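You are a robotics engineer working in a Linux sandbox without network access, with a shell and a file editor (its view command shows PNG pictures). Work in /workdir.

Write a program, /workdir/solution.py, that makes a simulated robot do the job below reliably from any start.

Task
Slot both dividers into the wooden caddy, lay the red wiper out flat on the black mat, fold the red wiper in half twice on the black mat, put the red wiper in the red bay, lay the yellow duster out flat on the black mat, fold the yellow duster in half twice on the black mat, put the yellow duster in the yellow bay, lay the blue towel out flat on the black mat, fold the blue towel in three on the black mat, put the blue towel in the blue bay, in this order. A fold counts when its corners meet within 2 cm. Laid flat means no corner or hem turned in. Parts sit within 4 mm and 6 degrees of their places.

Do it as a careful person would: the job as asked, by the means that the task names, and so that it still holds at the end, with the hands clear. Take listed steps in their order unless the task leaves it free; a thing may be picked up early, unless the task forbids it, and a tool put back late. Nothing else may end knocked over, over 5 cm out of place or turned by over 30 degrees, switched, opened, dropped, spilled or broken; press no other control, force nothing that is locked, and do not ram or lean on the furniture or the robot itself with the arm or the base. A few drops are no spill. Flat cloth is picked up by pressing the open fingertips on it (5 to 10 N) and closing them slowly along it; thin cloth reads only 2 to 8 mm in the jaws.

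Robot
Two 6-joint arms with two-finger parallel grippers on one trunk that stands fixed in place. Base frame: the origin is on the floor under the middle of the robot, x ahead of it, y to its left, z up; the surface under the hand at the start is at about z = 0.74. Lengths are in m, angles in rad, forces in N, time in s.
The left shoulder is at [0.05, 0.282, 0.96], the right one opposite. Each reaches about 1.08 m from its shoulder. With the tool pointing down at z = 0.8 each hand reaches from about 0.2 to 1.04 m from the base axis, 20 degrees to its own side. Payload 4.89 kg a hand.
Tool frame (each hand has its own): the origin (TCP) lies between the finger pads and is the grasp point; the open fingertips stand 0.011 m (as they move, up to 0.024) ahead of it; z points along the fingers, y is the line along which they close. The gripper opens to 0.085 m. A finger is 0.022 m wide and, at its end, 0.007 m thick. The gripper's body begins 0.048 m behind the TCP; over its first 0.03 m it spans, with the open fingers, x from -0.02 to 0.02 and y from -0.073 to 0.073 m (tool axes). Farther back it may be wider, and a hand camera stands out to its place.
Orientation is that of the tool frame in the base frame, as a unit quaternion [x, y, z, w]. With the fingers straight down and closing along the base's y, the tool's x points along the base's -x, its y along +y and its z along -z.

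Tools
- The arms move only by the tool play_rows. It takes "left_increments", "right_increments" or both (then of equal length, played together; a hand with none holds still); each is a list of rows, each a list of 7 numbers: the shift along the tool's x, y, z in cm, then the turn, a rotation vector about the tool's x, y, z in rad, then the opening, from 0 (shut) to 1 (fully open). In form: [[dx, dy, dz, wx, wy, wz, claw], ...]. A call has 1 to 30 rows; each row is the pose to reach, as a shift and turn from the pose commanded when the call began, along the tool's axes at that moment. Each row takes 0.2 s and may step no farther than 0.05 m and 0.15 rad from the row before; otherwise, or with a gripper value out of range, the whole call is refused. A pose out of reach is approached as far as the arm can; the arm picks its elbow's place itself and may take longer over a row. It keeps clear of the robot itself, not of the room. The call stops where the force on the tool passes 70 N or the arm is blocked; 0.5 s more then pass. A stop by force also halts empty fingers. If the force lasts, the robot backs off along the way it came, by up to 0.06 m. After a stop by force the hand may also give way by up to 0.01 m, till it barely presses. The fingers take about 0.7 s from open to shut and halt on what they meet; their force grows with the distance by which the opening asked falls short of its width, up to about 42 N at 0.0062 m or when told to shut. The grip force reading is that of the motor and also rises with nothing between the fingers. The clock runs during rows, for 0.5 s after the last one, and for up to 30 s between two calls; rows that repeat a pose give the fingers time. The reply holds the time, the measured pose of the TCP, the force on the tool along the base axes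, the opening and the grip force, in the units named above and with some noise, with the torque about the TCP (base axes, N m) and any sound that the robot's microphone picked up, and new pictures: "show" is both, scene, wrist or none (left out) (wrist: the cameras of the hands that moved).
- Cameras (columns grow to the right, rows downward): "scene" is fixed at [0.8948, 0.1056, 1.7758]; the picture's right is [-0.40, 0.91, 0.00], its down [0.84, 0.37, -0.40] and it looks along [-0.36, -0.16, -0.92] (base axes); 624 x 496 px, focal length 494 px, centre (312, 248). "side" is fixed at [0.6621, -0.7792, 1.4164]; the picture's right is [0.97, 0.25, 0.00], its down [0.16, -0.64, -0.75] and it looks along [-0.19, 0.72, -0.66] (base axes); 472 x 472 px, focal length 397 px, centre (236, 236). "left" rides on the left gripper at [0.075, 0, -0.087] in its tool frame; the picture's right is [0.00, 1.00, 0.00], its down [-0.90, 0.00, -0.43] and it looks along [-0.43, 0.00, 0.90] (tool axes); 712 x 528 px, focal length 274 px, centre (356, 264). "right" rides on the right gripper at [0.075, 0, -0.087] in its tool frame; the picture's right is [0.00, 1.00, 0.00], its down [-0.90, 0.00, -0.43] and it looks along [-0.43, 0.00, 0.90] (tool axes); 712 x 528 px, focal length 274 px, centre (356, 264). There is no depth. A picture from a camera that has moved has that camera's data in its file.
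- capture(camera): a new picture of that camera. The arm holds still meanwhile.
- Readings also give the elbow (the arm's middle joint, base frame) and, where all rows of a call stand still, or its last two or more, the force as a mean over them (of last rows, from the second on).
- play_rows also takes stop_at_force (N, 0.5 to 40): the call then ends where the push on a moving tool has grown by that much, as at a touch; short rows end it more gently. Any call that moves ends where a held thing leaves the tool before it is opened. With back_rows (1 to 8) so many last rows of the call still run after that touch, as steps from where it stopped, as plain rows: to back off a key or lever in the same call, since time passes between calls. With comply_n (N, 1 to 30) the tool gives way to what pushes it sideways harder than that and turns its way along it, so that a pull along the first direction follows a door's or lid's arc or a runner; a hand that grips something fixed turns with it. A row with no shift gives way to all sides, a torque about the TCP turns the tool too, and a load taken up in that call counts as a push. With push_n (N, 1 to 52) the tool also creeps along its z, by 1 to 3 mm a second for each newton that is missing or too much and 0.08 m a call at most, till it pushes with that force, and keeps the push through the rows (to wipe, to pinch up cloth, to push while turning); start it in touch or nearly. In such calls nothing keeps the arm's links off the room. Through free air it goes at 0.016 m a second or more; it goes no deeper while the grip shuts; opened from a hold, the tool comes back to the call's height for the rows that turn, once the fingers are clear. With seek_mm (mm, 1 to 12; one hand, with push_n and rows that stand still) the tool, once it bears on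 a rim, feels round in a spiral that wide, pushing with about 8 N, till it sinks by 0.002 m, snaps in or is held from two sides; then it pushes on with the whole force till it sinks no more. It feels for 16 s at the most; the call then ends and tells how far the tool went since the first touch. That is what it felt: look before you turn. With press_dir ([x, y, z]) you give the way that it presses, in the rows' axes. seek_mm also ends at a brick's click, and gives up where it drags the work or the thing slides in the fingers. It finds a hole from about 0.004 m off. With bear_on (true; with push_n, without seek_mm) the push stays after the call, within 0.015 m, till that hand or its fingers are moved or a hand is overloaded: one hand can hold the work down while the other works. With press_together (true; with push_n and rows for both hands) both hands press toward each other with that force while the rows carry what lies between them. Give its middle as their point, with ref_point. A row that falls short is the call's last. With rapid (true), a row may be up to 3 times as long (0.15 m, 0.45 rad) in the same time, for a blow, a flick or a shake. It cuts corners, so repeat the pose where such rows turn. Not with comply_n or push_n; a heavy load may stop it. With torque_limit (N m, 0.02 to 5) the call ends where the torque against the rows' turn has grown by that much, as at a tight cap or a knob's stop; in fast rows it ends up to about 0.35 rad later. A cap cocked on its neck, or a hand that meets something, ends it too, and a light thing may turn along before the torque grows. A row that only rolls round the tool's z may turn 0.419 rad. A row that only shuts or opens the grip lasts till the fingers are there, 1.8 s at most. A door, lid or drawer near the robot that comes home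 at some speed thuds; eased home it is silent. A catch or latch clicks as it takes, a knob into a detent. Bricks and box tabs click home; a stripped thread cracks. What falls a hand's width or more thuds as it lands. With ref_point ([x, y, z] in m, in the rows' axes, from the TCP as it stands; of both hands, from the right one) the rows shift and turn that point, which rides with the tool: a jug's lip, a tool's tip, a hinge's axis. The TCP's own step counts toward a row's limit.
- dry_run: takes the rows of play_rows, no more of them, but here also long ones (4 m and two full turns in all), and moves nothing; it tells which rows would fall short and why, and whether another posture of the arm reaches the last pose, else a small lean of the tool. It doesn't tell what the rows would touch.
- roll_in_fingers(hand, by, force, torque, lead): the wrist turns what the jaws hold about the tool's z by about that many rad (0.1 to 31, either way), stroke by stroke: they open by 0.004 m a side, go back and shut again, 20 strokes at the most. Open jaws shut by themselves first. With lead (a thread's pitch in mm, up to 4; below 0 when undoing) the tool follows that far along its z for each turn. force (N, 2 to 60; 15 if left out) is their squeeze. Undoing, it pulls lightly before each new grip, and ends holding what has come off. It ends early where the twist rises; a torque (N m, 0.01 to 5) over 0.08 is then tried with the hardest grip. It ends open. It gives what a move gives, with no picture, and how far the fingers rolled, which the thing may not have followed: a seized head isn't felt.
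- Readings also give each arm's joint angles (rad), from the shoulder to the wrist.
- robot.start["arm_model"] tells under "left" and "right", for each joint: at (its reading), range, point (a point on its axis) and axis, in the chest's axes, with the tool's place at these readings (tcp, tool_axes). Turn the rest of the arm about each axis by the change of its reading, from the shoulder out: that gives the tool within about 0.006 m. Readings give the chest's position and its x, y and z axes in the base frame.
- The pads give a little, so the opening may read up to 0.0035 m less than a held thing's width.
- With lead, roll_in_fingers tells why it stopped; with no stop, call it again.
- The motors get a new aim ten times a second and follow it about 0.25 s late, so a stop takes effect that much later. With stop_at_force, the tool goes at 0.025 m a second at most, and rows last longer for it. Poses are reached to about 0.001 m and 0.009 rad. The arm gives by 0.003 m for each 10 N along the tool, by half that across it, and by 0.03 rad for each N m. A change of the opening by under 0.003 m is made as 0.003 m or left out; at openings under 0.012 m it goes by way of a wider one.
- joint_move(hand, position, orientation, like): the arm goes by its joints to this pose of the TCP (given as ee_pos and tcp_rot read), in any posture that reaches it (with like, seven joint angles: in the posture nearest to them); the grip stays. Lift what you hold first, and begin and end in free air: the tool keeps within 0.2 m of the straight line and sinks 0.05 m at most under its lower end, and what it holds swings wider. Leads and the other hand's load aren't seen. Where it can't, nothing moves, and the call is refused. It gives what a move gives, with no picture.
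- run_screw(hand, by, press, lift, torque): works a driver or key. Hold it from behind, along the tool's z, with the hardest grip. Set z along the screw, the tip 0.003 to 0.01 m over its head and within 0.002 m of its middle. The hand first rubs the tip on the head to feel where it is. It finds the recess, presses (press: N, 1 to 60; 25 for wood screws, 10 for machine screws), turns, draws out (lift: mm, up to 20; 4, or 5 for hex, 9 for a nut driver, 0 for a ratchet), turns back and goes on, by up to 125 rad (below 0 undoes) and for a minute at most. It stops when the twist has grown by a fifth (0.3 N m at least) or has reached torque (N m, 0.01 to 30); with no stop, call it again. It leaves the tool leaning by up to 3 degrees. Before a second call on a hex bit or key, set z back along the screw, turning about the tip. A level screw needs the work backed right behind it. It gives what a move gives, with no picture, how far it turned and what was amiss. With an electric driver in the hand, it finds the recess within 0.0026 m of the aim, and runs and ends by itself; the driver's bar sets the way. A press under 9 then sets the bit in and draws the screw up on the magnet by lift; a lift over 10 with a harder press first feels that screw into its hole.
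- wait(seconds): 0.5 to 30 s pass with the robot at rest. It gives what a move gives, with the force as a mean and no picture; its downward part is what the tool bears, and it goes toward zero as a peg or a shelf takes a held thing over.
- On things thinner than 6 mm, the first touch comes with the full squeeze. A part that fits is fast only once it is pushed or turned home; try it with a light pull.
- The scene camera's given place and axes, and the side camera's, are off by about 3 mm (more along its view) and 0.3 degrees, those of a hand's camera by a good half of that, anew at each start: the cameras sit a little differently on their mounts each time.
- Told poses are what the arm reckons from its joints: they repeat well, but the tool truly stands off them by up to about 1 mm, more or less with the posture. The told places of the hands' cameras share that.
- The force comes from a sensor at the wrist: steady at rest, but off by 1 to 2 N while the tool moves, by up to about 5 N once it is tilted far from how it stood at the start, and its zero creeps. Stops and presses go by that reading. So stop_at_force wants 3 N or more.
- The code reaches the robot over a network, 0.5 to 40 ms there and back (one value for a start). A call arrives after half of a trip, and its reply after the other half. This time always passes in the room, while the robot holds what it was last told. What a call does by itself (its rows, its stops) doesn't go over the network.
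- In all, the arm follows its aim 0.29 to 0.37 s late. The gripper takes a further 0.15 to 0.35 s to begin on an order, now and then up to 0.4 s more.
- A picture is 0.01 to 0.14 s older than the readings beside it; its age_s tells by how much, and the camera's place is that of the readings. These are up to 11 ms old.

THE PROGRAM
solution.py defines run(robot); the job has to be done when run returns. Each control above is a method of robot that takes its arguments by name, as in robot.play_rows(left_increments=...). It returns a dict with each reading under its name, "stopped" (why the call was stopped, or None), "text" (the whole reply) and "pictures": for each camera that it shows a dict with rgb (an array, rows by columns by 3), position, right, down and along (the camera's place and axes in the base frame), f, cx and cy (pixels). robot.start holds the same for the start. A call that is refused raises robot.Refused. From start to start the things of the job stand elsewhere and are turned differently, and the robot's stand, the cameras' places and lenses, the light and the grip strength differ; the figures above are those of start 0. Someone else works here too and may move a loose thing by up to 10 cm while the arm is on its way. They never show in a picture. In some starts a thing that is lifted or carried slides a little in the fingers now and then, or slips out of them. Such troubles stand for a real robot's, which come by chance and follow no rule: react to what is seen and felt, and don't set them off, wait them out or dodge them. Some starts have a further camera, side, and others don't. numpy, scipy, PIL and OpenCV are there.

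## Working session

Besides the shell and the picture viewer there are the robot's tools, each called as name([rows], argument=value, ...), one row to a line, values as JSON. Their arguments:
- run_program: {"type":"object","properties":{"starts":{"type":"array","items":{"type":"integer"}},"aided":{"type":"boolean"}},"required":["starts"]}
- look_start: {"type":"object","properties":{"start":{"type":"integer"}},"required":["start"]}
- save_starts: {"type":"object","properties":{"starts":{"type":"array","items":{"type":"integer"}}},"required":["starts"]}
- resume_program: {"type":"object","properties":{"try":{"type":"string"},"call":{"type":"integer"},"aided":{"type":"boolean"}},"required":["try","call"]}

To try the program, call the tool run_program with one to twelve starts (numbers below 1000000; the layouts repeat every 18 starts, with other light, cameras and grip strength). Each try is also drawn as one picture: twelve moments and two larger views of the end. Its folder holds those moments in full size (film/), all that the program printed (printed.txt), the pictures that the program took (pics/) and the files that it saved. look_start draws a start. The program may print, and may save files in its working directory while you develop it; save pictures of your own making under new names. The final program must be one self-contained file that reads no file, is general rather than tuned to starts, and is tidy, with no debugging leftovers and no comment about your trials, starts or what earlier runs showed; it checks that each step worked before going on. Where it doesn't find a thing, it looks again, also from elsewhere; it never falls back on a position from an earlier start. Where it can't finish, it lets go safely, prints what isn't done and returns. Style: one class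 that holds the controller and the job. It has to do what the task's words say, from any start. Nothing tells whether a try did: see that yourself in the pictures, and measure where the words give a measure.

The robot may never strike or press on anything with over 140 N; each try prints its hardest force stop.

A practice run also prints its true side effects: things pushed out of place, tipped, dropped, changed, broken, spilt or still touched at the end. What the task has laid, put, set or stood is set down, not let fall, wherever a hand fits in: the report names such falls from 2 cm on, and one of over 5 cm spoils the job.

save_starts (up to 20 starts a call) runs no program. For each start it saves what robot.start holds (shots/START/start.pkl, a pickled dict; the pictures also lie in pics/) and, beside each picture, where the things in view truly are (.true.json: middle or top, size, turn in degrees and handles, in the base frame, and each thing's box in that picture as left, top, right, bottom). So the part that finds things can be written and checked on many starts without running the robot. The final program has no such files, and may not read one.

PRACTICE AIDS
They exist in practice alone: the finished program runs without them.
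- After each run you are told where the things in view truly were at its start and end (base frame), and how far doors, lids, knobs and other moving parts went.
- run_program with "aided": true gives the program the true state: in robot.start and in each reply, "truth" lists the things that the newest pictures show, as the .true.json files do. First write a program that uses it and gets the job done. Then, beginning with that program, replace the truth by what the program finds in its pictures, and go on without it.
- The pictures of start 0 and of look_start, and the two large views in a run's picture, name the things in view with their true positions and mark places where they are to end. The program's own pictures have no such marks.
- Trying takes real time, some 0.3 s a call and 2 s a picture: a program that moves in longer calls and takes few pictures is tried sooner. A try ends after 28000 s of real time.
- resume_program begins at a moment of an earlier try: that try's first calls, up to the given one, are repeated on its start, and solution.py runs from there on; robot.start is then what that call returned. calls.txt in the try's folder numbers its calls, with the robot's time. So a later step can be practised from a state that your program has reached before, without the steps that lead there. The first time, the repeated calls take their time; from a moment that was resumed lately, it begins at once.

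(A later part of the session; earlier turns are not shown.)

View /workdir/dev/m.png

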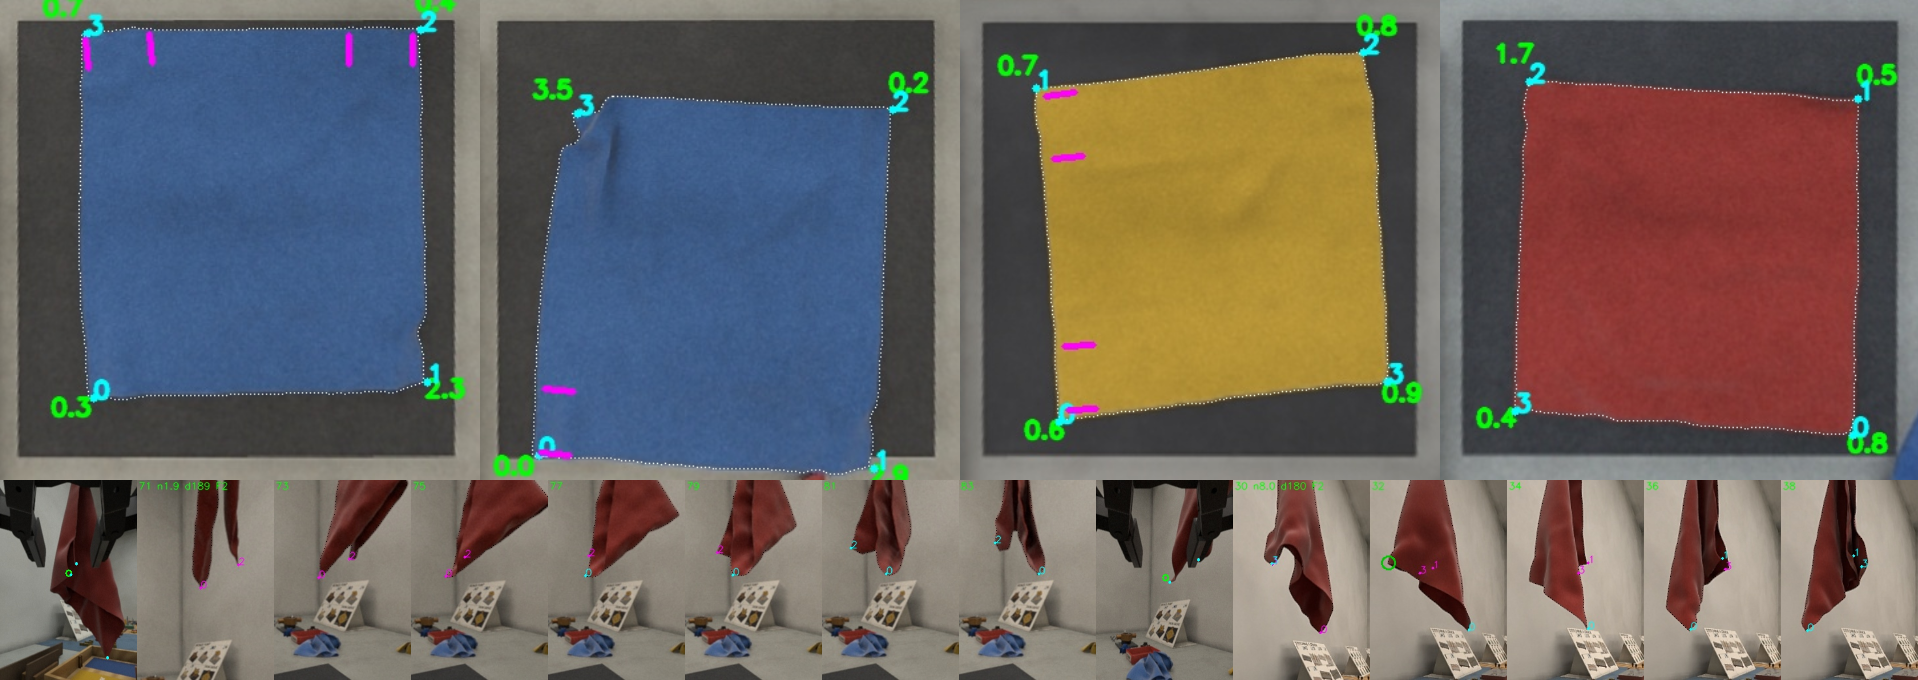

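```bash
cd /workdir && ls src dev && wc -l src/*.py && cat src/p0.py src/p1.py
```

```text
dev:
base.py
core.py
dbg.py
e1.py
e10.py
e11.py
e12.py
e13.py
e14.py
e15.py
e16.py
e17.py
e18.py
e2.py
e3.py
e4.py
e5.py
e6.py
e7.py
e8.py
e9.py
hang.py
m.png
m2.png
m_scene0.png
m_scene1.png
m_scene2.png
mont.py
p3_old.py
rows.py
scans.py
show.py
steady.py
sum.py
x1.py
x2.py
x3.py
x4.py
x5.py
zoom.py

src:
build.py
dbg.py
e20.py
e21.py
e22.py
e24.py
fake.py
p0.py
p1.py
p3.py
p4.py
p5.py
x21.py
    8 src/build.py
   84 src/dbg.py
    7 src/e20.py
   68 src/e21.py
    5 src/e22.py
   14 src/e24.py
   30 src/fake.py
  207 src/p0.py
  131 src/p1.py
  103 src/p3.py
  123 src/p4.py
  138 src/p5.py
   52 src/x21.py
  970 total
"""Slot two dividers into a caddy, then lay out, fold and stow three cloths."""
import itertools

import cv2
import numpy as np
from scipy import ndimage
from scipy.spatial.transform import Rotation

HANDS = ("left", "right")
SIDE = {"left": 1, "right": -1}
OTHER = {"left": "right", "right": "left"}
BRISK = dict(step=0.07, turn=0.3, rapid=True)   # pace for moves through free air
SWING = 5                   # rows that one swing of a hanging cloth lasts; moves of that length leave it still
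UP = np.array([0.0, 0.0, 1.0])
TABLE = 0.74                # height of the work surface
JAW = 0.085                 # full opening of a gripper
FINGERTIP = 0.024           # nearly shut fingertips stand this far ahead of the TCP
MAT_SIZE, MAT_THICKNESS = 0.33, 0.004
PINCH = 0.044               # opening with which flat cloth is pinched up
HEM_INSET = 0.016           # a finger this far in from a hem stands fully on the cloth
COLOURS = {"red": (2, 15, 0.42), "yellow": (47, 11, 0.45), "blue": (216, 16, 0.3)}  # hue, its spread, least saturation


class CaddyJob:
    """The controller and the job. A step that goes wrong raises RuntimeError and is tried again."""

    def __init__(self, robot):
        self.robot = robot
        self.state = dict(robot.start)
        self.pos, self.rot, self.gap = {}, {}, {}   # what each hand was last told
        self.unsure = set()                         # hands whose aim the robot has changed by itself
        for hand in HANDS:
            self.pos[hand], self.rot[hand] = self.measured(hand)
            self.gap[hand] = min(JAW, self.opening(hand))
            self.gap[hand] *= self.gap[hand] > 0.012  #D
        self.mat = None

    # ------------------------------------------------------------------ geometry

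    @staticmethod
    def unit(v):
        return np.asarray(v, float) / max(np.linalg.norm(v), 1e-9)

    @staticmethod
    def distance(a, b):
        """Distance as seen from above."""
        return float(np.hypot(a[0] - b[0], a[1] - b[1]))

    @staticmethod
    def heading(v):
        return float(np.arctan2(v[1], v[0]))

    @staticmethod
    def toward(angle):
        return np.array([np.cos(angle), np.sin(angle)])

    @staticmethod
    def left_of(v):
        return np.array([-v[1], v[0]])

    @staticmethod
    def wrap(angle, period=2 * np.pi):
        return (angle + period / 2) % period - period / 2

    @staticmethod
    def at(xy, z):
        return np.array([xy[0], xy[1], z], float)

    @staticmethod
    def spin(angle):
        return Rotation.from_rotvec(UP * angle)

    @staticmethod
    def down(yaw=0.0, pitch=0.0, roll=0.0):
        """Fingers down and closing across the heading yaw; pitch leans the wrist toward that heading."""
        return Rotation.from_euler("ZYX", [yaw, np.pi + pitch, roll])

    def yaw(self, rot):
        return self.wrap(self.heading(rot.apply([0, 1, 0])) - np.pi / 2)

    @staticmethod
    def retreat(gap):
        """How far the fingertips draw back as the fingers swing open."""
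        return 0.057 - np.sqrt(0.057 ** 2 - (gap / 2 - 0.006) ** 2)

    def tips(self, xy, z, yaw, pitch=0.0, gap=None):
        """The waypoint that puts the lowest edge of the fingertips at height z over xy."""
        rot = self.down(yaw, pitch)
        return self.at(xy, z + 0.011 * abs(np.sin(pitch))) - rot.apply(UP * FINGERTIP), rot, gap

    # ------------------------------------------------------------------ the arms

    @staticmethod
    def arm_base(hand):
        return np.array([0.06, 0.42 * SIDE[hand], 0.96])

    def easy_yaw(self, hand, pos):
        """The yaw at which the last joint is in the middle of its range."""
        reach = np.asarray(pos[:2]) - self.arm_base(hand)[:2]
        return self.heading(reach) + SIDE[hand] * np.arcsin(min(1.0, 0.127 / np.linalg.norm(reach)))

    def unwound(self, hand, pos, yaw):
        middle = self.easy_yaw(hand, pos)
        return middle + self.wrap(yaw - middle)

    def within_twist(self, hand, pos, yaw):
        middle = self.easy_yaw(hand, pos)
        return float(np.clip(yaw, middle - 2.85, middle + 2.85))

    def wrist(self, hand, pos, rot):
        """The three wrist joints, from the tool inward."""
        outer = pos - rot.apply(UP * 0.242)
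        normal = self.at(self.left_of(self.toward(self.easy_yaw(hand, outer))), 0)
        middle = outer - 0.1 * self.unit(np.cross(rot.apply(UP), normal))
        return outer, middle, middle + SIDE[hand] * 0.127 * normal

    def reaches(self, hand, pos, rot, *_):
        return np.linalg.norm(self.wrist(hand, pos, rot)[2] - self.arm_base(hand)) < 0.805

    def clearance(self, poses):
        """The least room between the two hands and wrists, each taken as a set of balls."""
        hand_balls = (((0, 0.045, -0.055), 0.025), ((0, -0.045, -0.055), 0.025), ((0.075, 0, -0.095), 0.028),
                      ((-0.04, 0, -0.12), 0.03), ((0, 0, -0.12), 0.045), ((0, 0, -0.18), 0.045))
        balls = []
        for hand, (pos, rot, *_) in poses.items():
            outer, middle, inner = self.wrist(hand, pos, rot)
            balls.append([(pos + rot.apply(centre), radius) for centre, radius in hand_balls]
                         + [(outer, 0.055), (middle, 0.055), (middle + 0.3 * (middle - outer), 0.05), (inner, 0.06)])
        return min(np.linalg.norm(p - q) - r - s for (p, r), (q, s) in itertools.product(*balls))

    def measured(self, hand):
        return np.array(self.state[hand + "_ee_pos"]), Rotation.from_quat(self.state[hand + "_tcp_rot"])

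    def opening(self, hand):
        return self.state[hand + "_opening"]

    def force(self, hand):
        return np.array(self.state[hand + "_wrist_force"])

    def holds(self, hand):
        return self.gap[hand] == 0 and self.opening(hand) > 0.001

    def play(self, paths, may_slip=False, **options):
        """Play rows given as (position, rotation, gap) in the base frame. True if they ended at a touch."""
        count = max(len(path) for path in paths.values())
        paths = {hand: list(path) + [path[-1]] * (count - len(path)) for hand, path in paths.items()}
        for first in range(0, max(count - 1, 1), 29):
            rows = {}
            for hand, path in paths.items():
                back = self.rot[hand].inv()
                rows[hand + "_increments"] = [
                    np.r_[100 * back.apply(pos - self.pos[hand]), (back * rot).as_rotvec(), min(gap / JAW, 1)].tolist()
                    for pos, rot, gap in path[first:first + 30]]
            self.state.update(self.robot.play_rows(**rows, **options))
            stopped, short = self.state["stopped"], False
            yielding = bool(stopped) or "push_n" in options
            for hand, path in paths.items():
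                self.pos[hand], self.rot[hand], self.gap[hand] = path[:first + 30][-1]
                pos, rot = self.measured(hand)
                shift, turn = np.linalg.norm(pos - self.pos[hand]), (rot * self.rot[hand].inv()).magnitude()
                short |= shift > 0.03 or turn > 0.14
                if yielding or hand in self.unsure or shift > 0.003:
                    self.pos[hand] = pos
                if turn > 0.03:
                    self.rot[hand] = rot
                (self.unsure.add if yielding else self.unsure.discard)(hand)
            if stopped and (may_slip if "left the tool" in stopped else "stop_at_force" in options):
                return True
            if stopped or (short and "push_n" not in options):
                raise RuntimeError(stopped or "a pose is out of reach")
        return False

    def move(self, routes, step=0.045, turn=0.135, beat=1, **options):
        """Take each hand through its waypoints (position, rotation, gap); what is left out or None stays.

        Each leg lasts a multiple of beat rows.
        """
        paths = {hand: [] for hand in routes}
        now = {hand: (self.pos[hand], self.rot[hand], self.gap[hand]) for hand in routes}
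        for leg in range(max(len(route) for route in routes.values())):
            goal, turns, count = {}, {}, 1
            for hand, route in routes.items():
                point = route[min(leg, len(route) - 1)]
                point = (*point, None, None) if isinstance(point, tuple) else (point, None, None)
                goal[hand] = tuple(old if new is None else new for old, new in zip(now[hand], point))
                (p0, r0, _), (p1, r1, _) = now[hand], goal[hand]
                angle = self.unwound(hand, p1, self.yaw(r1)) - self.unwound(hand, p0, self.yaw(r0))
                lean = ((self.spin(angle) * r0).inv() * r1).as_rotvec()
                turns[hand] = angle, lean
                count = max(count, np.linalg.norm(p1 - p0) / step, (abs(angle) + np.linalg.norm(lean)) / turn)
            for hand in routes:
                (p0, r0, _), (p1, _, gap), (angle, lean) = now[hand], goal[hand], turns[hand]
                paths[hand] += [(p0 + (p1 - p0) * f, self.spin(angle * f) * r0 * Rotation.from_rotvec(lean * f), gap)
                                for f in np.linspace(0, 1, beat * int(np.ceil(count / beat)) + 1)[1:]]
            now = goal
        return self.play(paths, **options)

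    def go(self, hand, pos=None, rot=None, gap=None, **options):
        return self.move({hand: [(pos, rot, gap)]}, **options)

    def rise(self, hands=HANDS, height=0.1):
        self.move({hand: [self.at(self.pos[hand], max(self.pos[hand][2], TABLE + height))] for hand in hands})

    def aside(self, hand):
        """Where a hand waits while the other one works over the mat."""
        return self.mat + [0.03, SIDE[hand] * 0.38, 0.27], self.down(), JAW

    # ------------------------------------------------------------------ seeing

    def picture(self, camera):
        return self.robot.capture(camera=camera)["pictures"][camera]

    @staticmethod
    def project(pic, points):
        rays = np.asarray(points, float) - pic["position"]
        depth = np.maximum(rays @ pic["along"], 1e-6)
        return np.stack([pic["cx"] - 0.5 + pic["f"] * (rays @ pic["right"]) / depth,
                         pic["cy"] - 0.5 + pic["f"] * (rays @ pic["down"]) / depth], -1).astype(np.float32)

    def sample(self, pic, points):
        """The colours (0 to 1) that a picture shows at a grid of points in space."""
        return cv2.remap(pic["rgb"].astype(np.float32) / 255, self.project(pic, points), None, cv2.INTER_LINEAR)

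    def top_view(self, pic, centre, half, cell=0.001):
        """The level square around centre as seen from above; rows run along x and columns along y."""
        ticks = np.arange(-half, half + cell / 2, cell)
        return self.sample(pic, centre + np.stack(np.broadcast_arrays(ticks[:, None], ticks[None, :], 0), -1))

    @staticmethod
    def balanced(view):
        """Hue, saturation and value of a view, with the camera's colour cast taken out."""
        grey = view[view.min(2) > np.maximum(0.25, 0.72 * view.max(2))]
        cast = np.median(grey, axis=0) / np.median(grey) if len(grey) else 1
        return cv2.split(cv2.cvtColor(cv2.GaussianBlur(view / cast, (0, 0), 0.8), cv2.COLOR_RGB2HSV))

    def colour_mask(self, view, colour, least=None):
        hue, saturation, value = self.balanced(view)
        middle, spread, usual = COLOURS[colour]
        return (np.abs(self.wrap(hue - middle, 360)) < spread) & (saturation > (least or usual)) & (value * saturation > 0.04)

    @staticmethod
    def area(outline):
        following = np.roll(outline, -1, 0)
        return 0.5 * float(np.sum(outline[:, 0] * following[:, 1] - outline[:, 1] * following[:, 0]))

    def outlines(self, mask, centre, half, cell=0.001, least=0.002):
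        """The blobs of a top view, largest first, each as an anticlockwise ring of points 1 mm apart."""
        mask = cv2.morphologyEx(mask.astype(np.uint8), cv2.MORPH_CLOSE, np.ones((3, 3), np.uint8))
        found = []
        for contour in cv2.findContours(mask, cv2.RETR_EXTERNAL, cv2.CHAIN_APPROX_NONE)[0]:
            if cv2.contourArea(contour) * cell ** 2 > least:
                ring = ndimage.gaussian_filter1d(contour[:, 0, ::-1] * cell + centre[:2] - half, 1, axis=0, mode="wrap")
                ring = np.vstack([ring, ring[:1]])
                run = np.r_[0, np.cumsum(np.linalg.norm(np.diff(ring, axis=0), axis=1))]
                ring = np.stack([np.interp(np.arange(0, run[-1], 0.001), run, column) for column in ring.T], 1)
                found.append(ring if self.area(ring) > 0 else ring[::-1])
        return sorted(found, key=self.area, reverse=True)

    @staticmethod
    def fit_line(points):
        """A point on the line through the points, and its direction from the first to the last."""
        middle = points.mean(0)
        direction = np.linalg.svd(points - middle, full_matrices=False)[2][0]
        return middle, direction * np.sign(direction @ (points[-1] - points[0]) + 1e-12)

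    @staticmethod
    def crossing(first, second):
        (p, u), (q, v) = first, second
        return p + u * np.linalg.lstsq(np.stack([u, -v], 1), q - p, rcond=None)[0][0]

    def fit_quad(self, outline):
        """The corners, anticlockwise, at which the four main sides of an outline would meet."""
        quad = cv2.boxPoints(cv2.minAreaRect((outline * 1000).astype(np.float32))).astype(float) / 1000
        quad = quad if self.area(quad) > 0 else quad[::-1]
        for band in (0.03, 0.008):
            lines = []
            for start, end in zip(quad, np.roll(quad, -1, 0)):
                along = self.unit(end - start)
                share = (outline - start) @ along / max(self.distance(start, end), 1e-6)
                near = (np.abs(share - 0.5) < 0.38) & (np.abs((outline - start) @ self.left_of(along)) < band)
                points = outline[near][np.argsort(share[near])]
                lines.append(self.fit_line(points) if len(points) > 20 else (start, along))
            quad = np.array([self.crossing(lines[i - 1], lines[i]) for i in range(4)])
        return quad

    def straight_run(self, points):
        """How far a row of points runs on straight from its first one."""
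        for count in range(12, len(points), 3):
            normal = self.left_of(self.unit(points[count] - points[0]))
            if np.abs((points[:count] - points[0]) @ normal).max() > 0.002 + 0.00003 * count:
                return count / 1000
        return len(points) / 1000

    def corners(self, outline):
        """The points of a cloth's outline. Their doubt is near 0 where they look like a corner lying free."""
        before, after = outline - np.roll(outline, 10, 0), np.roll(outline, -10, 0) - outline
        bend = np.arctan2(before[:, 0] * after[:, 1] - before[:, 1] * after[:, 0], np.sum(before * after, 1))
        found = []
        for index in np.flatnonzero((bend > 0.6) & (bend == ndimage.maximum_filter1d(bend, 21, mode="wrap"))):
            arms = [outline[(index + way * np.arange(3, len(outline) // 2)) % len(outline)] for way in (1, -1)]
            runs = [self.straight_run(arm) for arm in arms]
            lines = [self.fit_line(arm[1:int(1000 * np.clip(run - 0.005, 0.022, 0.045))]) for arm, run in zip(arms, runs)]
            sides = [direction for _, direction in lines]
            angle = np.degrees(np.arccos(np.clip(sides[0] @ sides[1], -1, 1)))
            blunt = self.distance(self.crossing(*lines), outline[index])
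            doubt = (abs(angle - 89) / 12 + min(max(blunt - 0.002, 0) / 0.003, 2)
                     + sum(max(0.06 - run, 0) / 0.025 for run in runs))
            found.append(dict(index=index, point=outline[index], sides=sides, runs=runs, angle=angle, doubt=doubt))
        return found

    def cloth_outline(self, pic, colour, around, half=0.33):
        """The outline of a cloth near a place, or None."""
        centre = self.at(around, self.mat[2] + 0.002)
        view = self.top_view(pic, centre, half)
        mask = self.colour_mask(view, colour)
        x, y = (centre[axis] - half + 0.001 * np.arange(len(mask)) - self.mat[axis] for axis in (0, 1))
        mask &= ~((x[:, None] < 0.28) & (y[None, :] < -0.186))
        found = self.outlines(mask, centre, half)
        self.view = view, centre[:2] - half, pic  #D
        return min(found, key=lambda outline: self.distance(outline.mean(0), around), default=None)

    def look_at_cloth(self, colour, around=None):
        """Look down on a cloth with the left hand and return its outline."""
        around = self.mat if around is None else around
        for _ in range(3):
            eye = self.at(around, TABLE + (0.33 if self.distance(around, self.mat) < 0.15 else 0.26))
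            while not self.reaches("left", eye, self.down()):
                eye[0] -= 0.02
            self.move({"left": [(eye, self.down(), JAW)], "right": [self.aside("right")]})
            outline = self.cloth_outline(self.picture("left"), colour, around)
            if outline is None:
                break
            if self.distance(outline.mean(0), around) < 0.12:
                self.draw(outline, colour)  #D
                return outline
            around = outline.mean(0)
        raise RuntimeError(f"the {colour} cloth is not in sight")
```

```bash
cd /workdir && cat src/p3.py src/p4.py src/p5.py
```

```text
    # ------------------------------------------------------------------ handling cloth
    # A grip is a dict: the point to pinch, the direction "out" along which the fingers close (toward the
    # loose flap beside the ridge), and the yaw and pitch of the hand.

    def surface(self, point):
        on_mat = np.abs(np.asarray(point[:2]) - self.mat[:2]).max() < MAT_SIZE / 2 + 0.02
        return self.mat[2] - (0 if on_mat else MAT_THICKNESS)

    @staticmethod
    def hem_grip(corner, side, inset=0.042):
        """The grip near a corner whose ridge runs beside the given one of its two hems."""
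        along, across = corner["sides"][side], corner["sides"][1 - side]
        return dict(point=corner["point"] + along * HEM_INSET + across * inset, out=-across)

    def stances(self, hand, grip, goal, turn, leans=(0.0,)):
        """The (cost, yaw, pitch) with which a hand can take a grip and bring it to goal, turning by turn."""
        if "yaw" in grip:
            options = [(self.unwound(hand, grip["point"], grip["yaw"]), grip["pitch"])]
        else:
            options = itertools.product(self.heading(grip["out"]) + np.pi * np.arange(-2.5, 3), leans)
        found = []
        for yaw, pitch in options:
            strain = max(abs(yaw - self.easy_yaw(hand, grip["point"])), abs(yaw + turn - self.easy_yaw(hand, goal)))
            if strain < 2.7 and self.reaches(hand, *self.tips(grip["point"], TABLE + 0.07, yaw, pitch)):
                found.append((0.2 * strain + 3 * abs(pitch) + 0.3 * (pitch > 0), yaw, pitch))
        return sorted(found)

    def plan_pair(self, grips):
        """Give two grips the stances with which the hands get side by side untouched. Return the cost or None."""
        line = grips["left"]["point"] - grips["right"]["point"]
        turn, span = self.wrap(np.pi / 2 - self.heading(line)), np.linalg.norm(line)
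        middle = grips["right"]["point"] + line / 2
        choices = [self.stances(hand, grips[hand], self.mat + [0, SIDE[hand] * span / 2, 0], turn, (0, -0.3, 0.3))
                   for hand in HANDS]
        for choice in sorted(itertools.product(*choices), key=lambda pair: pair[0][0] + pair[1][0]):
            room = min(self.clearance({
                hand: self.tips(middle + SIDE[hand] * span / 2 * self.toward(self.heading(line) + turn * f),
                                TABLE, yaw + turn * f, pitch)
                for hand, (_, yaw, pitch) in zip(HANDS, choice)}) for f in (0, 0.3, 0.6, 1))
            if room > 0.022:
                for hand, (_, yaw, pitch) in zip(HANDS, choice):
                    grips[hand] = dict(grips[hand], yaw=yaw, pitch=pitch)
                return choice[0][0] + choice[1][0] + 0.2 * abs(turn)
        return None

    def turned(self, grip, angle):
        return dict(grip, yaw=grip["yaw"] + angle, out=self.toward(self.heading(grip["out"]) + angle))

    def hold_at(self, grip, point, height, gap=None):
        return self.tips(point, self.mat[2] + height, grip["yaw"], grip["pitch"], gap)

    def pinch(self, grips, gap=PINCH, layers=1):
        """Press the open fingertips on the cloth, close them along it and lift a little. True if all hold."""
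        self.move({hand: [self.hold_at(grip, grip["point"], height, gap)
                          for height in (0.07, self.surface(grip["point"]) - self.mat[2] + 0.003 + 0.002 * layers)]
                   for hand, grip in grips.items()})
        self.play({hand: [(self.pos[hand] + self.at(grip.get("give", (0, 0)), 0) * shut, self.rot[hand], gap * (1 - shut))
                          for shut in (0, 0, 0, 0, 0.5, 1, 1)] for hand, grip in grips.items()}, push_n=6)
        self.move({hand: [self.pos[hand] + UP * 0.02] for hand in grips}, may_slip=True)
        self.tag += ' o' + '/'.join(f'{self.opening(h) * 1000:.1f}' for h in grips)  #D
        return all(self.holds(hand) for hand in grips)

    def release(self, grips, gap=0.05):
        """Open the fingers while they press on the cloth; the outer one draws the pinched ridge flat again."""
        self.play({hand: [(self.pos[hand], self.rot[hand], 0)] * 4 for hand in grips}, may_slip=True, push_n=5)
        self.play({hand: [(self.pos[hand] + self.at(grip["out"] * wide / 2, -self.retreat(wide)), self.rot[hand], wide)
                          for wide in np.linspace(0, gap, 7)[1:]] for hand, grip in grips.items()})
        self.rise(grips)

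    def put_back(self, grips):
        """Undo a pinch where it was made."""
        self.move({hand: [self.at(self.pos[hand], self.mat[2] + FINGERTIP + 0.007)] for hand in grips}, may_slip=True)
        self.release({hand: dict(grip, out=np.zeros(2)) for hand, grip in grips.items()})

    def carry(self, grips, span, path, **options):
        """Move both hands side by side through (x from the mat's middle, height over it)."""
        routes = {hand: [] for hand in grips}
        for (hand, grip), (x, z) in itertools.product(grips.items(), path):
            point = self.mat[:2] + [x, SIDE[hand] * span / 2 + max(span / 2 - 0.12, 0) + 0.005]
            routes[hand].append(self.hold_at(dict(grip, yaw=self.within_twist(hand, point, grip["yaw"])), point, z))
        return self.move(routes, **options)

    def lift_pair(self, grips, x, height):
        """Lift with both hands, swinging them round each other until they are side by side."""
        line = grips["left"]["point"] - grips["right"]["point"]
        middle, turn = grips["right"]["point"] + line / 2, self.wrap(np.pi / 2 - self.heading(line))
        span = np.linalg.norm(line + grips["left"].get("give", 0) - grips["right"].get("give", 0))
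        goal = self.mat[:2] + [x, max(span / 2 - 0.12, 0)]
        self.move({hand: [self.hold_at(self.turned(grip, turn * f), middle + (goal - middle) * f
                                       + SIDE[hand] * span / 2 * self.toward(self.heading(line) + turn * f),
                                       height * f ** 0.6) for f in (1 / 3, 2 / 3, 1)] for hand, grip in grips.items()})
        return {hand: self.turned(grip, turn) for hand, grip in grips.items()}, span

    def tauten(self, most):
        """Draw the hands apart until the cloth between them pulls, then ease off. True if it did pull."""
        pulled = self.move({hand: [self.pos[hand] + [0, SIDE[hand] * most / 2, 0]] for hand in HANDS},
                           step=0.003, stop_at_force=3)
        pull = (self.force("right") - self.force("left"))[1] / 2
        self.tag += f' d{(self.pos["left"][1] - self.pos["right"][1]) * 1000:.0f} F{pull:.0f}' + '' * pulled + '?' * (not pulled)  #D
        ease = 0.002 + 0.0005 * np.clip(pull, 0, 12)
        self.move({hand: [self.pos[hand] - [0, SIDE[hand] * ease, 0]] for hand in HANDS})
        return pulled

    # ------------------------------------------------------------------ a cloth that hangs from one hand
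    # Places on it are reckoned from the holding hand, in axes that turn with that hand.

    @staticmethod
    def peg(holder, z=1.29):
        """Where a hand holds up a cloth for the other one."""
        return np.array([0.6, SIDE[holder] * 0.03, z])

    def level(self, hand):
        """Fingers nearly level and pointing at the hanging cloth, the camera under them."""
        return self.down(-SIDE[hand] * 1.05, -1.35)

    def side_view(self, colour, holder):
        """The hanging cloth as the other hand sees it, on the upright plane (across, up) through the holding hand."""
        pic, (top, rot) = self.picture(OTHER[holder]), self.measured(holder)
        across = self.at(self.left_of(self.unit((top - pic["position"])[:2])), 0)
        ticks = np.linspace(-0.21, 0.21, 421)
        view = self.sample(pic, top + ticks[:, None, None] * across + (ticks[None, :, None] - 0.21) * UP)
        mask = self.colour_mask(view, colour, 0.2)
        found = [outline for outline in self.outlines(mask, np.array([0, -0.21]), 0.21, least=0.001)
                 if np.abs(outline[outline[:, 1] > -0.16, 0]).min(initial=1) < 0.04]
        self.hung(view, pic, colour, top, across, found)  #D
        if not found:
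            raise RuntimeError("the cloth slipped out of the hand")
        inside = cv2.fillPoly(np.zeros((421, 421), np.uint8), [np.int32((found[0] + [0.21, 0.42])[:, ::-1] * 1000 + 0.5)], 1)
        back = self.spin(-self.yaw(rot))
        return dict(outline=found[0], outside=ndimage.distance_transform_edt(inside == 0) / 1000,
                    eye=back.apply(pic["position"] - top), across=back.apply(across),
                    name=self.imname,  #D
                    )

    def scan(self, colour, holder):
        """Turn the hanging cloth in front of the other hand's camera and return the views."""
        hand, top, views = OTHER[holder], self.peg(holder), []
        rot = self.level(hand)
        yaw = -SIDE[holder] * np.pi / 2
        self.move({holder: [(top, self.down(yaw))] * 2,
                   hand: [(self.at(top - rot.apply(UP * 0.195), 0.985), rot, JAW)]}, beat=SWING, **BRISK)
        top[2] = min(top[2], 0.945 - self.side_view(colour, holder)["outline"][:, 1].min())
        for index in range(1, 7):
            self.move({holder: [(top, self.down(yaw + SIDE[holder] * index * np.pi / 6))] * 2})
            views.append(self.side_view(colour, holder))
        self.views = views  #D
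        return views

    @staticmethod
    def misfit(views, points):
        """How far points lie outside of the cloth's outlines, at the worst."""
        worst = 0
        for view in views:
            rays = points - view["eye"]
            seen = view["eye"] - rays * (view["eye"][:2] @ view["eye"][:2] / (rays[:, :2] @ view["eye"][:2]))[:, None]
            cells = [1000 * (seen @ view["across"] + 0.21), 1000 * (seen[:, 2] + 0.42)]
            worst = np.maximum(worst, ndimage.map_coordinates(view["outside"], cells, order=1, mode="nearest"))
        return worst

    def locate(self, views, view, point):
        """The place in space of a point on the outline of one view."""
        seen = point[0] * view["across"] + point[1] * UP
        places = seen + np.linspace(-0.1, 0.1, 101)[:, None] * self.unit(seen - view["eye"])
        misfit = self.misfit(views, places)
        return places[misfit < misfit.min() + 0.001].mean(0)

    def lowest_tip(self, views):
        """The lowest point of the hanging cloth, with the level direction in which its tip is broadest."""
        tips = [view["outline"][view["outline"][:, 1].argmin()] for view in views]
        widths = [np.ptp(view["outline"][np.linalg.norm(view["outline"] - tip, axis=1) < 0.03, 0])
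                  for view, tip in zip(views, tips)]
        point = np.median([self.locate(views, view, tip) for view, tip in zip(views, tips)], axis=0)
        broadest = self.heading(sum(width * self.toward(2 * self.heading(view["across"])) for view, width in zip(views, widths))) / 2
        return dict(point=point, headings=(broadest, broadest + np.pi), up=0.013, deep=0.02)

    def best_shoulder(self, views, missed):
        """The point on the hanging cloth's lower hem that stands out nearest to a side corner, or None."""
        found = []
        for view in views:
            for corner in self.corners(view["outline"]):
                outward = -self.unit(sum(corner["sides"]))
                point = self.locate(views, view, corner["point"])
                if abs(outward[0]) > 0.3 and outward[1] < 0.3 and 0.175 < np.linalg.norm(point) < 0.3:
                    out = view["across"] * np.sign(outward[0])
                    across = point + UP * 0.01 - out * 0.015 + np.linspace(-0.04, 0.04, 81)[:, None] * np.cross(UP, out)
                    bulk = np.sum(self.misfit(views, across) < 0.002) / 1000
                    cost = (max(np.linalg.norm(point), 0.215) + 0.5 * bulk + 0.0006 * max(corner["angle"], 80)
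                            + 4 * self.misfit(views, point[None])[0]
                            + sum(0.05 for place in missed if np.linalg.norm(place - point) < 0.025))
                    found.append(dict(point=point, headings=(self.heading(out),), up=0.01, deep=0.024, cost=cost,
                                      seen=(view["name"], corner["point"]),  #D
                                      ))
        return min(found, default=None, key=lambda one: one["cost"] - 0.01 * min(3, sum(
            np.linalg.norm(one["point"] - other["point"]) < 0.012 for other in found)))

    def nip(self, holder, target):
        """Take a point of the hanging cloth with the other hand and bring the hands side by side. True if both hold."""
        hand = OTHER[holder]
        rot = self.level(hand)
        ahead = self.at(self.toward(self.yaw(rot)), 0)
        top = self.peg(holder, min(self.peg(holder)[2], 0.96 - target["point"][2]))
        yaw = min((self.unwound(holder, top, self.yaw(rot) + np.pi - heading) for heading in target["headings"]),
                  key=lambda yaw: abs(yaw - self.easy_yaw(holder, top)))
        yaw = self.within_twist(holder, top, yaw)
        place = top + self.spin(yaw).apply(target["point"]) + UP * target["up"] + ahead * (target["deep"] - FINGERTIP)
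        self.move({holder: [(top, self.down(yaw))], hand: [(place - ahead * 0.13, rot, 0.046)]}, beat=SWING, **BRISK)
        self.move({hand: [place - ahead * 0.05]})
        self.aimed(hand, top + self.spin(yaw).apply(target["point"]), target)  #D
        self.move({hand: [place, place, (None, None, 0.0)]}, step=0.025)
        self.tag += f' n{self.opening(hand) * 1000:.1f}'  #D
        if not self.holds(hand):
            self.go(hand, place - ahead * 0.1, gap=0.04)
            return False
        line = top - place
        span = max(np.linalg.norm(line) - 0.03, 0.17)
        routes = {holder: [], hand: []}
        for f in (1 / 3, 2 / 3, 1):
            middle = (1 - f) * (place + line / 2) + f * np.array([0.6, 0, 1.1])
            half = self.unit((1 - f) * self.unit(line) + f * np.array([0, SIDE[holder], 0])) * span / 2
            turn = f * (SIDE[holder] * np.pi / 2 - self.yaw(rot))
            routes[holder].append((middle + half, self.down(self.within_twist(holder, middle + half, yaw + turn))))
            routes[hand].append((middle - half, self.down(self.yaw(rot) + turn, -1.35 * (1 - f ** 2))))
        self.move(routes)
        self.tauten(0.1)
        return all(self.holds(hand) for hand in HANDS)

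    # ------------------------------------------------------------------ laying a cloth out flat

    def landing(self, way):
        """Where, along x from the mat's middle, a cloth hangs before it is dragged along +x or -x onto the mat."""
        return 0.24 if way < 0 else max(-0.19, 0.21 - self.mat[0])

    def drag_down(self, grips, way):
        """Drag the cloth that hangs between both hands down onto the mat, and let go."""
        start, end, span = self.landing(way), way * 0.085, self.pos["left"][1] - self.pos["right"][1]
        self.carry(grips, span, [(start, 0.29), (start, 0.26)], beat=SWING)
        self.carry(grips, span, [(start + way * 0.09, 0.21), (end - way * 0.05, 0.035), (end, 0.008)], step=0.035)
        self.release(grips)

    def spread_out(self, grips, way):
        grips, span = self.lift_pair(grips, self.landing(way), 0.28)
        self.tauten(max(0.3 - span, 0.02))
        self.drag_down(grips, way)

    def best_pair(self, outline, corners):
        """The best way to take a cloth by two neighbouring corners, as (cost, grips, way), or None."""
        found = []
        for first, second in itertools.permutations([corner for corner in corners if corner["doubt"] < 2.5], 2):
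            line = second["point"] - first["point"]
            span, run = np.linalg.norm(line), (second["index"] - first["index"]) % len(outline) / 1000
            astray = np.arccos(np.clip([first["sides"][0] @ line / span, -second["sides"][1] @ line / span], -1, 1))
            in_line = span > 0.22 and astray.max() < 0.3
            if not 0.18 < span < 0.295 or astray.max() > 0.9 or not (in_line or 0.225 < run < 0.33):
                continue
            for way in (1, -1):
                grips = dict(zip(HANDS[::-way], self.pair_grips(first, second)))
                if way * line[1] > -0.03 and all(self.can_pinch(grip) for grip in grips.values()):
                    cost = self.plan_pair(grips)
                    if cost is not None:
                        found.append((0.3 * cost + first["doubt"] + second["doubt"] + astray.sum(), grips, way))
        return min(found, key=lambda option: option[0], default=None)

    def can_pinch(self, grip):
        """Whether both fingers stand on the same level and clear of the caddy."""
        fingers = [grip["point"] + way * 0.026 * grip["out"] - self.mat[:2] for way in (1, -1)]
        on_mat = [np.abs(finger).max() < MAT_SIZE / 2 + 0.005 for finger in fingers]
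        return on_mat[0] == on_mat[1] and all(finger[1] > -0.16 or finger[0] > 0.3 for finger in fingers)

    def first_grip(self, outline, corners):
        """The left hand's grip on the most promising tip of a crumpled cloth."""
        middle, found = outline.mean(0), []
        for corner in corners:
            for side in (0, 1):
                grip = self.hem_grip(corner, side, 0.026)
                if corner["doubt"] > 2.5 or corner["runs"][1 - side] < 0.045:
                    inward = self.unit(self.unit(sum(corner["sides"])) + self.unit(middle - corner["point"]))
                    grip = dict(point=corner["point"] + inward * 0.03, out=self.left_of(inward) if side else -inward)
                grip["body"] = self.heading(sum(corner["sides"]))
                turn = self.wrap(-np.pi / 2 - grip["body"])
                for cost, yaw, pitch in self.stances("left", grip, self.mat, turn, (0, -0.2, 0.2, -0.4, 0.4, -0.6))[:1]:
                    cost += min(corner["doubt"], 4) - 12 * self.distance(corner["point"], middle)
                    cost += 3 * (not self.can_pinch(grip)) - 5 * min(corner["runs"][1 - side], 0.08)
                    cost += sum(2 for point in self.missed if self.distance(point, grip["point"]) < 0.02)
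                    found.append((cost, dict(grip, yaw=yaw, pitch=pitch)))
        if not found:
            raise RuntimeError("no tip of the cloth is in reach")
        return min(found, key=lambda option: option[0])[1]

    def open_up(self, colour, outline, corners):
        """Lift a crumpled cloth, pass it on until it hangs by a corner, and spread it between that and a second one."""
        grip = self.first_grip(outline, corners)
        self.mark('S', [grip])  #D
        if not self.pinch({"left": grip}, 0.038):
            self.missed.append(grip["point"])
            return self.put_back({"left": grip})
        self.missed = []
        self.go("left", self.pos["left"] + self.at(self.unit(self.mat[:2] - grip["point"]) * 0.08, 0.2))
        holder, missed, neat = "left", [], self.opening("left") < 0.0031
        outs = {"left": np.zeros(2)}
        for count in range(7):
            views, hand = self.scan(colour, holder), OTHER[holder]
            lowest, shoulder = self.lowest_tip(views), self.best_shoulder(views, missed)
            by_corner = lowest["point"][2] < -0.29 and shoulder and len(missed) < 2
            target = shoulder if by_corner else lowest
            if not self.nip(holder, target):
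                missed.append(target["point"])
            if self.holds(hand):
                outs[hand] = np.array([-1.0, 0])
                if by_corner and self.holds(holder) and (neat or count > 3):
                    yaws = {hand: self.unwound(hand, self.pos[hand], self.yaw(self.rot[hand])) for hand in HANDS}
                    self.tag += f' y{np.degrees(self.wrap(yaws[holder] + SIDE[holder] * np.pi / 2)):.0f}'  #D
                    return self.drag_down({hand: dict(yaw=yaw - outs[hand].any() * self.wrap(yaw - np.pi / 2, np.pi),
                                                      pitch=0.0, out=outs[hand]) for hand, yaw in yaws.items()}, -1)
                self.move({holder: [(None, None, 0.06), self.pos[holder] + [0, SIDE[holder] * 0.06, 0.06]]})
                holder, missed, neat = hand, [], by_corner
        raise RuntimeError("no second corner of the cloth could be taken")

    def lies_flat(self, outline):
        quad = self.fit_quad(outline)
        sides = np.linalg.norm(quad - np.roll(quad, -1, 0), axis=1)
        lacking = [np.linalg.norm(outline - point, axis=1).min() for point in quad]
        ring = (quad * 1000).astype(np.float32)
        astray = max(abs(cv2.pointPolygonTest(ring, (1000 * x, 1000 * y), True)) for x, y in outline[::4]) / 1000
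        self.note('FLAT', sides, np.array(lacking), astray, self.area(outline))  #D
        return sides.min() > 0.235 and sides.max() < 0.3 and max(lacking) < 0.012 and astray < 0.01

    def lay_flat(self, colour, around, rounds=25):
        self.missed = []
        for _ in range(rounds):
            try:
                outline = self.look_at_cloth(colour, around)
                around = None
                if self.lies_flat(outline):
                    return outline
                corners = self.corners(outline)
                pair = self.best_pair(outline, corners) if self.area(outline) > 0.028 else None
                if pair:
                    _, grips, way = pair
                    self.mark('P', grips.values())  #D
                    if self.pinch(grips, self.pgap):
                        self.spread_out(grips, way)
                    else:
                        self.put_back(grips)
                else:
                    self.open_up(colour, outline, corners)
                around = outline.mean(0) if self.missed else None
            except RuntimeError as trouble:
                self.note('TROUBLE', trouble); self.tag += ' !'  #D
                self.set_down()
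        return None

    def set_down(self):
        """After trouble: lower any cloth still held onto the mat, open and get the hands clear."""
        holding = [hand for hand in HANDS if self.holds(hand)]
        self.rise()
        for hand in HANDS:
            if hand not in holding:
                self.move({hand: [self.aside(hand)]})
        if holding:
            shift = self.mat - np.mean([self.pos[hand] for hand in holding], axis=0)
            self.move({hand: [self.at(self.pos[hand] + shift, z) for z in (TABLE + 0.3, self.mat[2] + 0.045)]
                       + [(None, None, PINCH)] for hand in holding})
            self.rise(holding)
```

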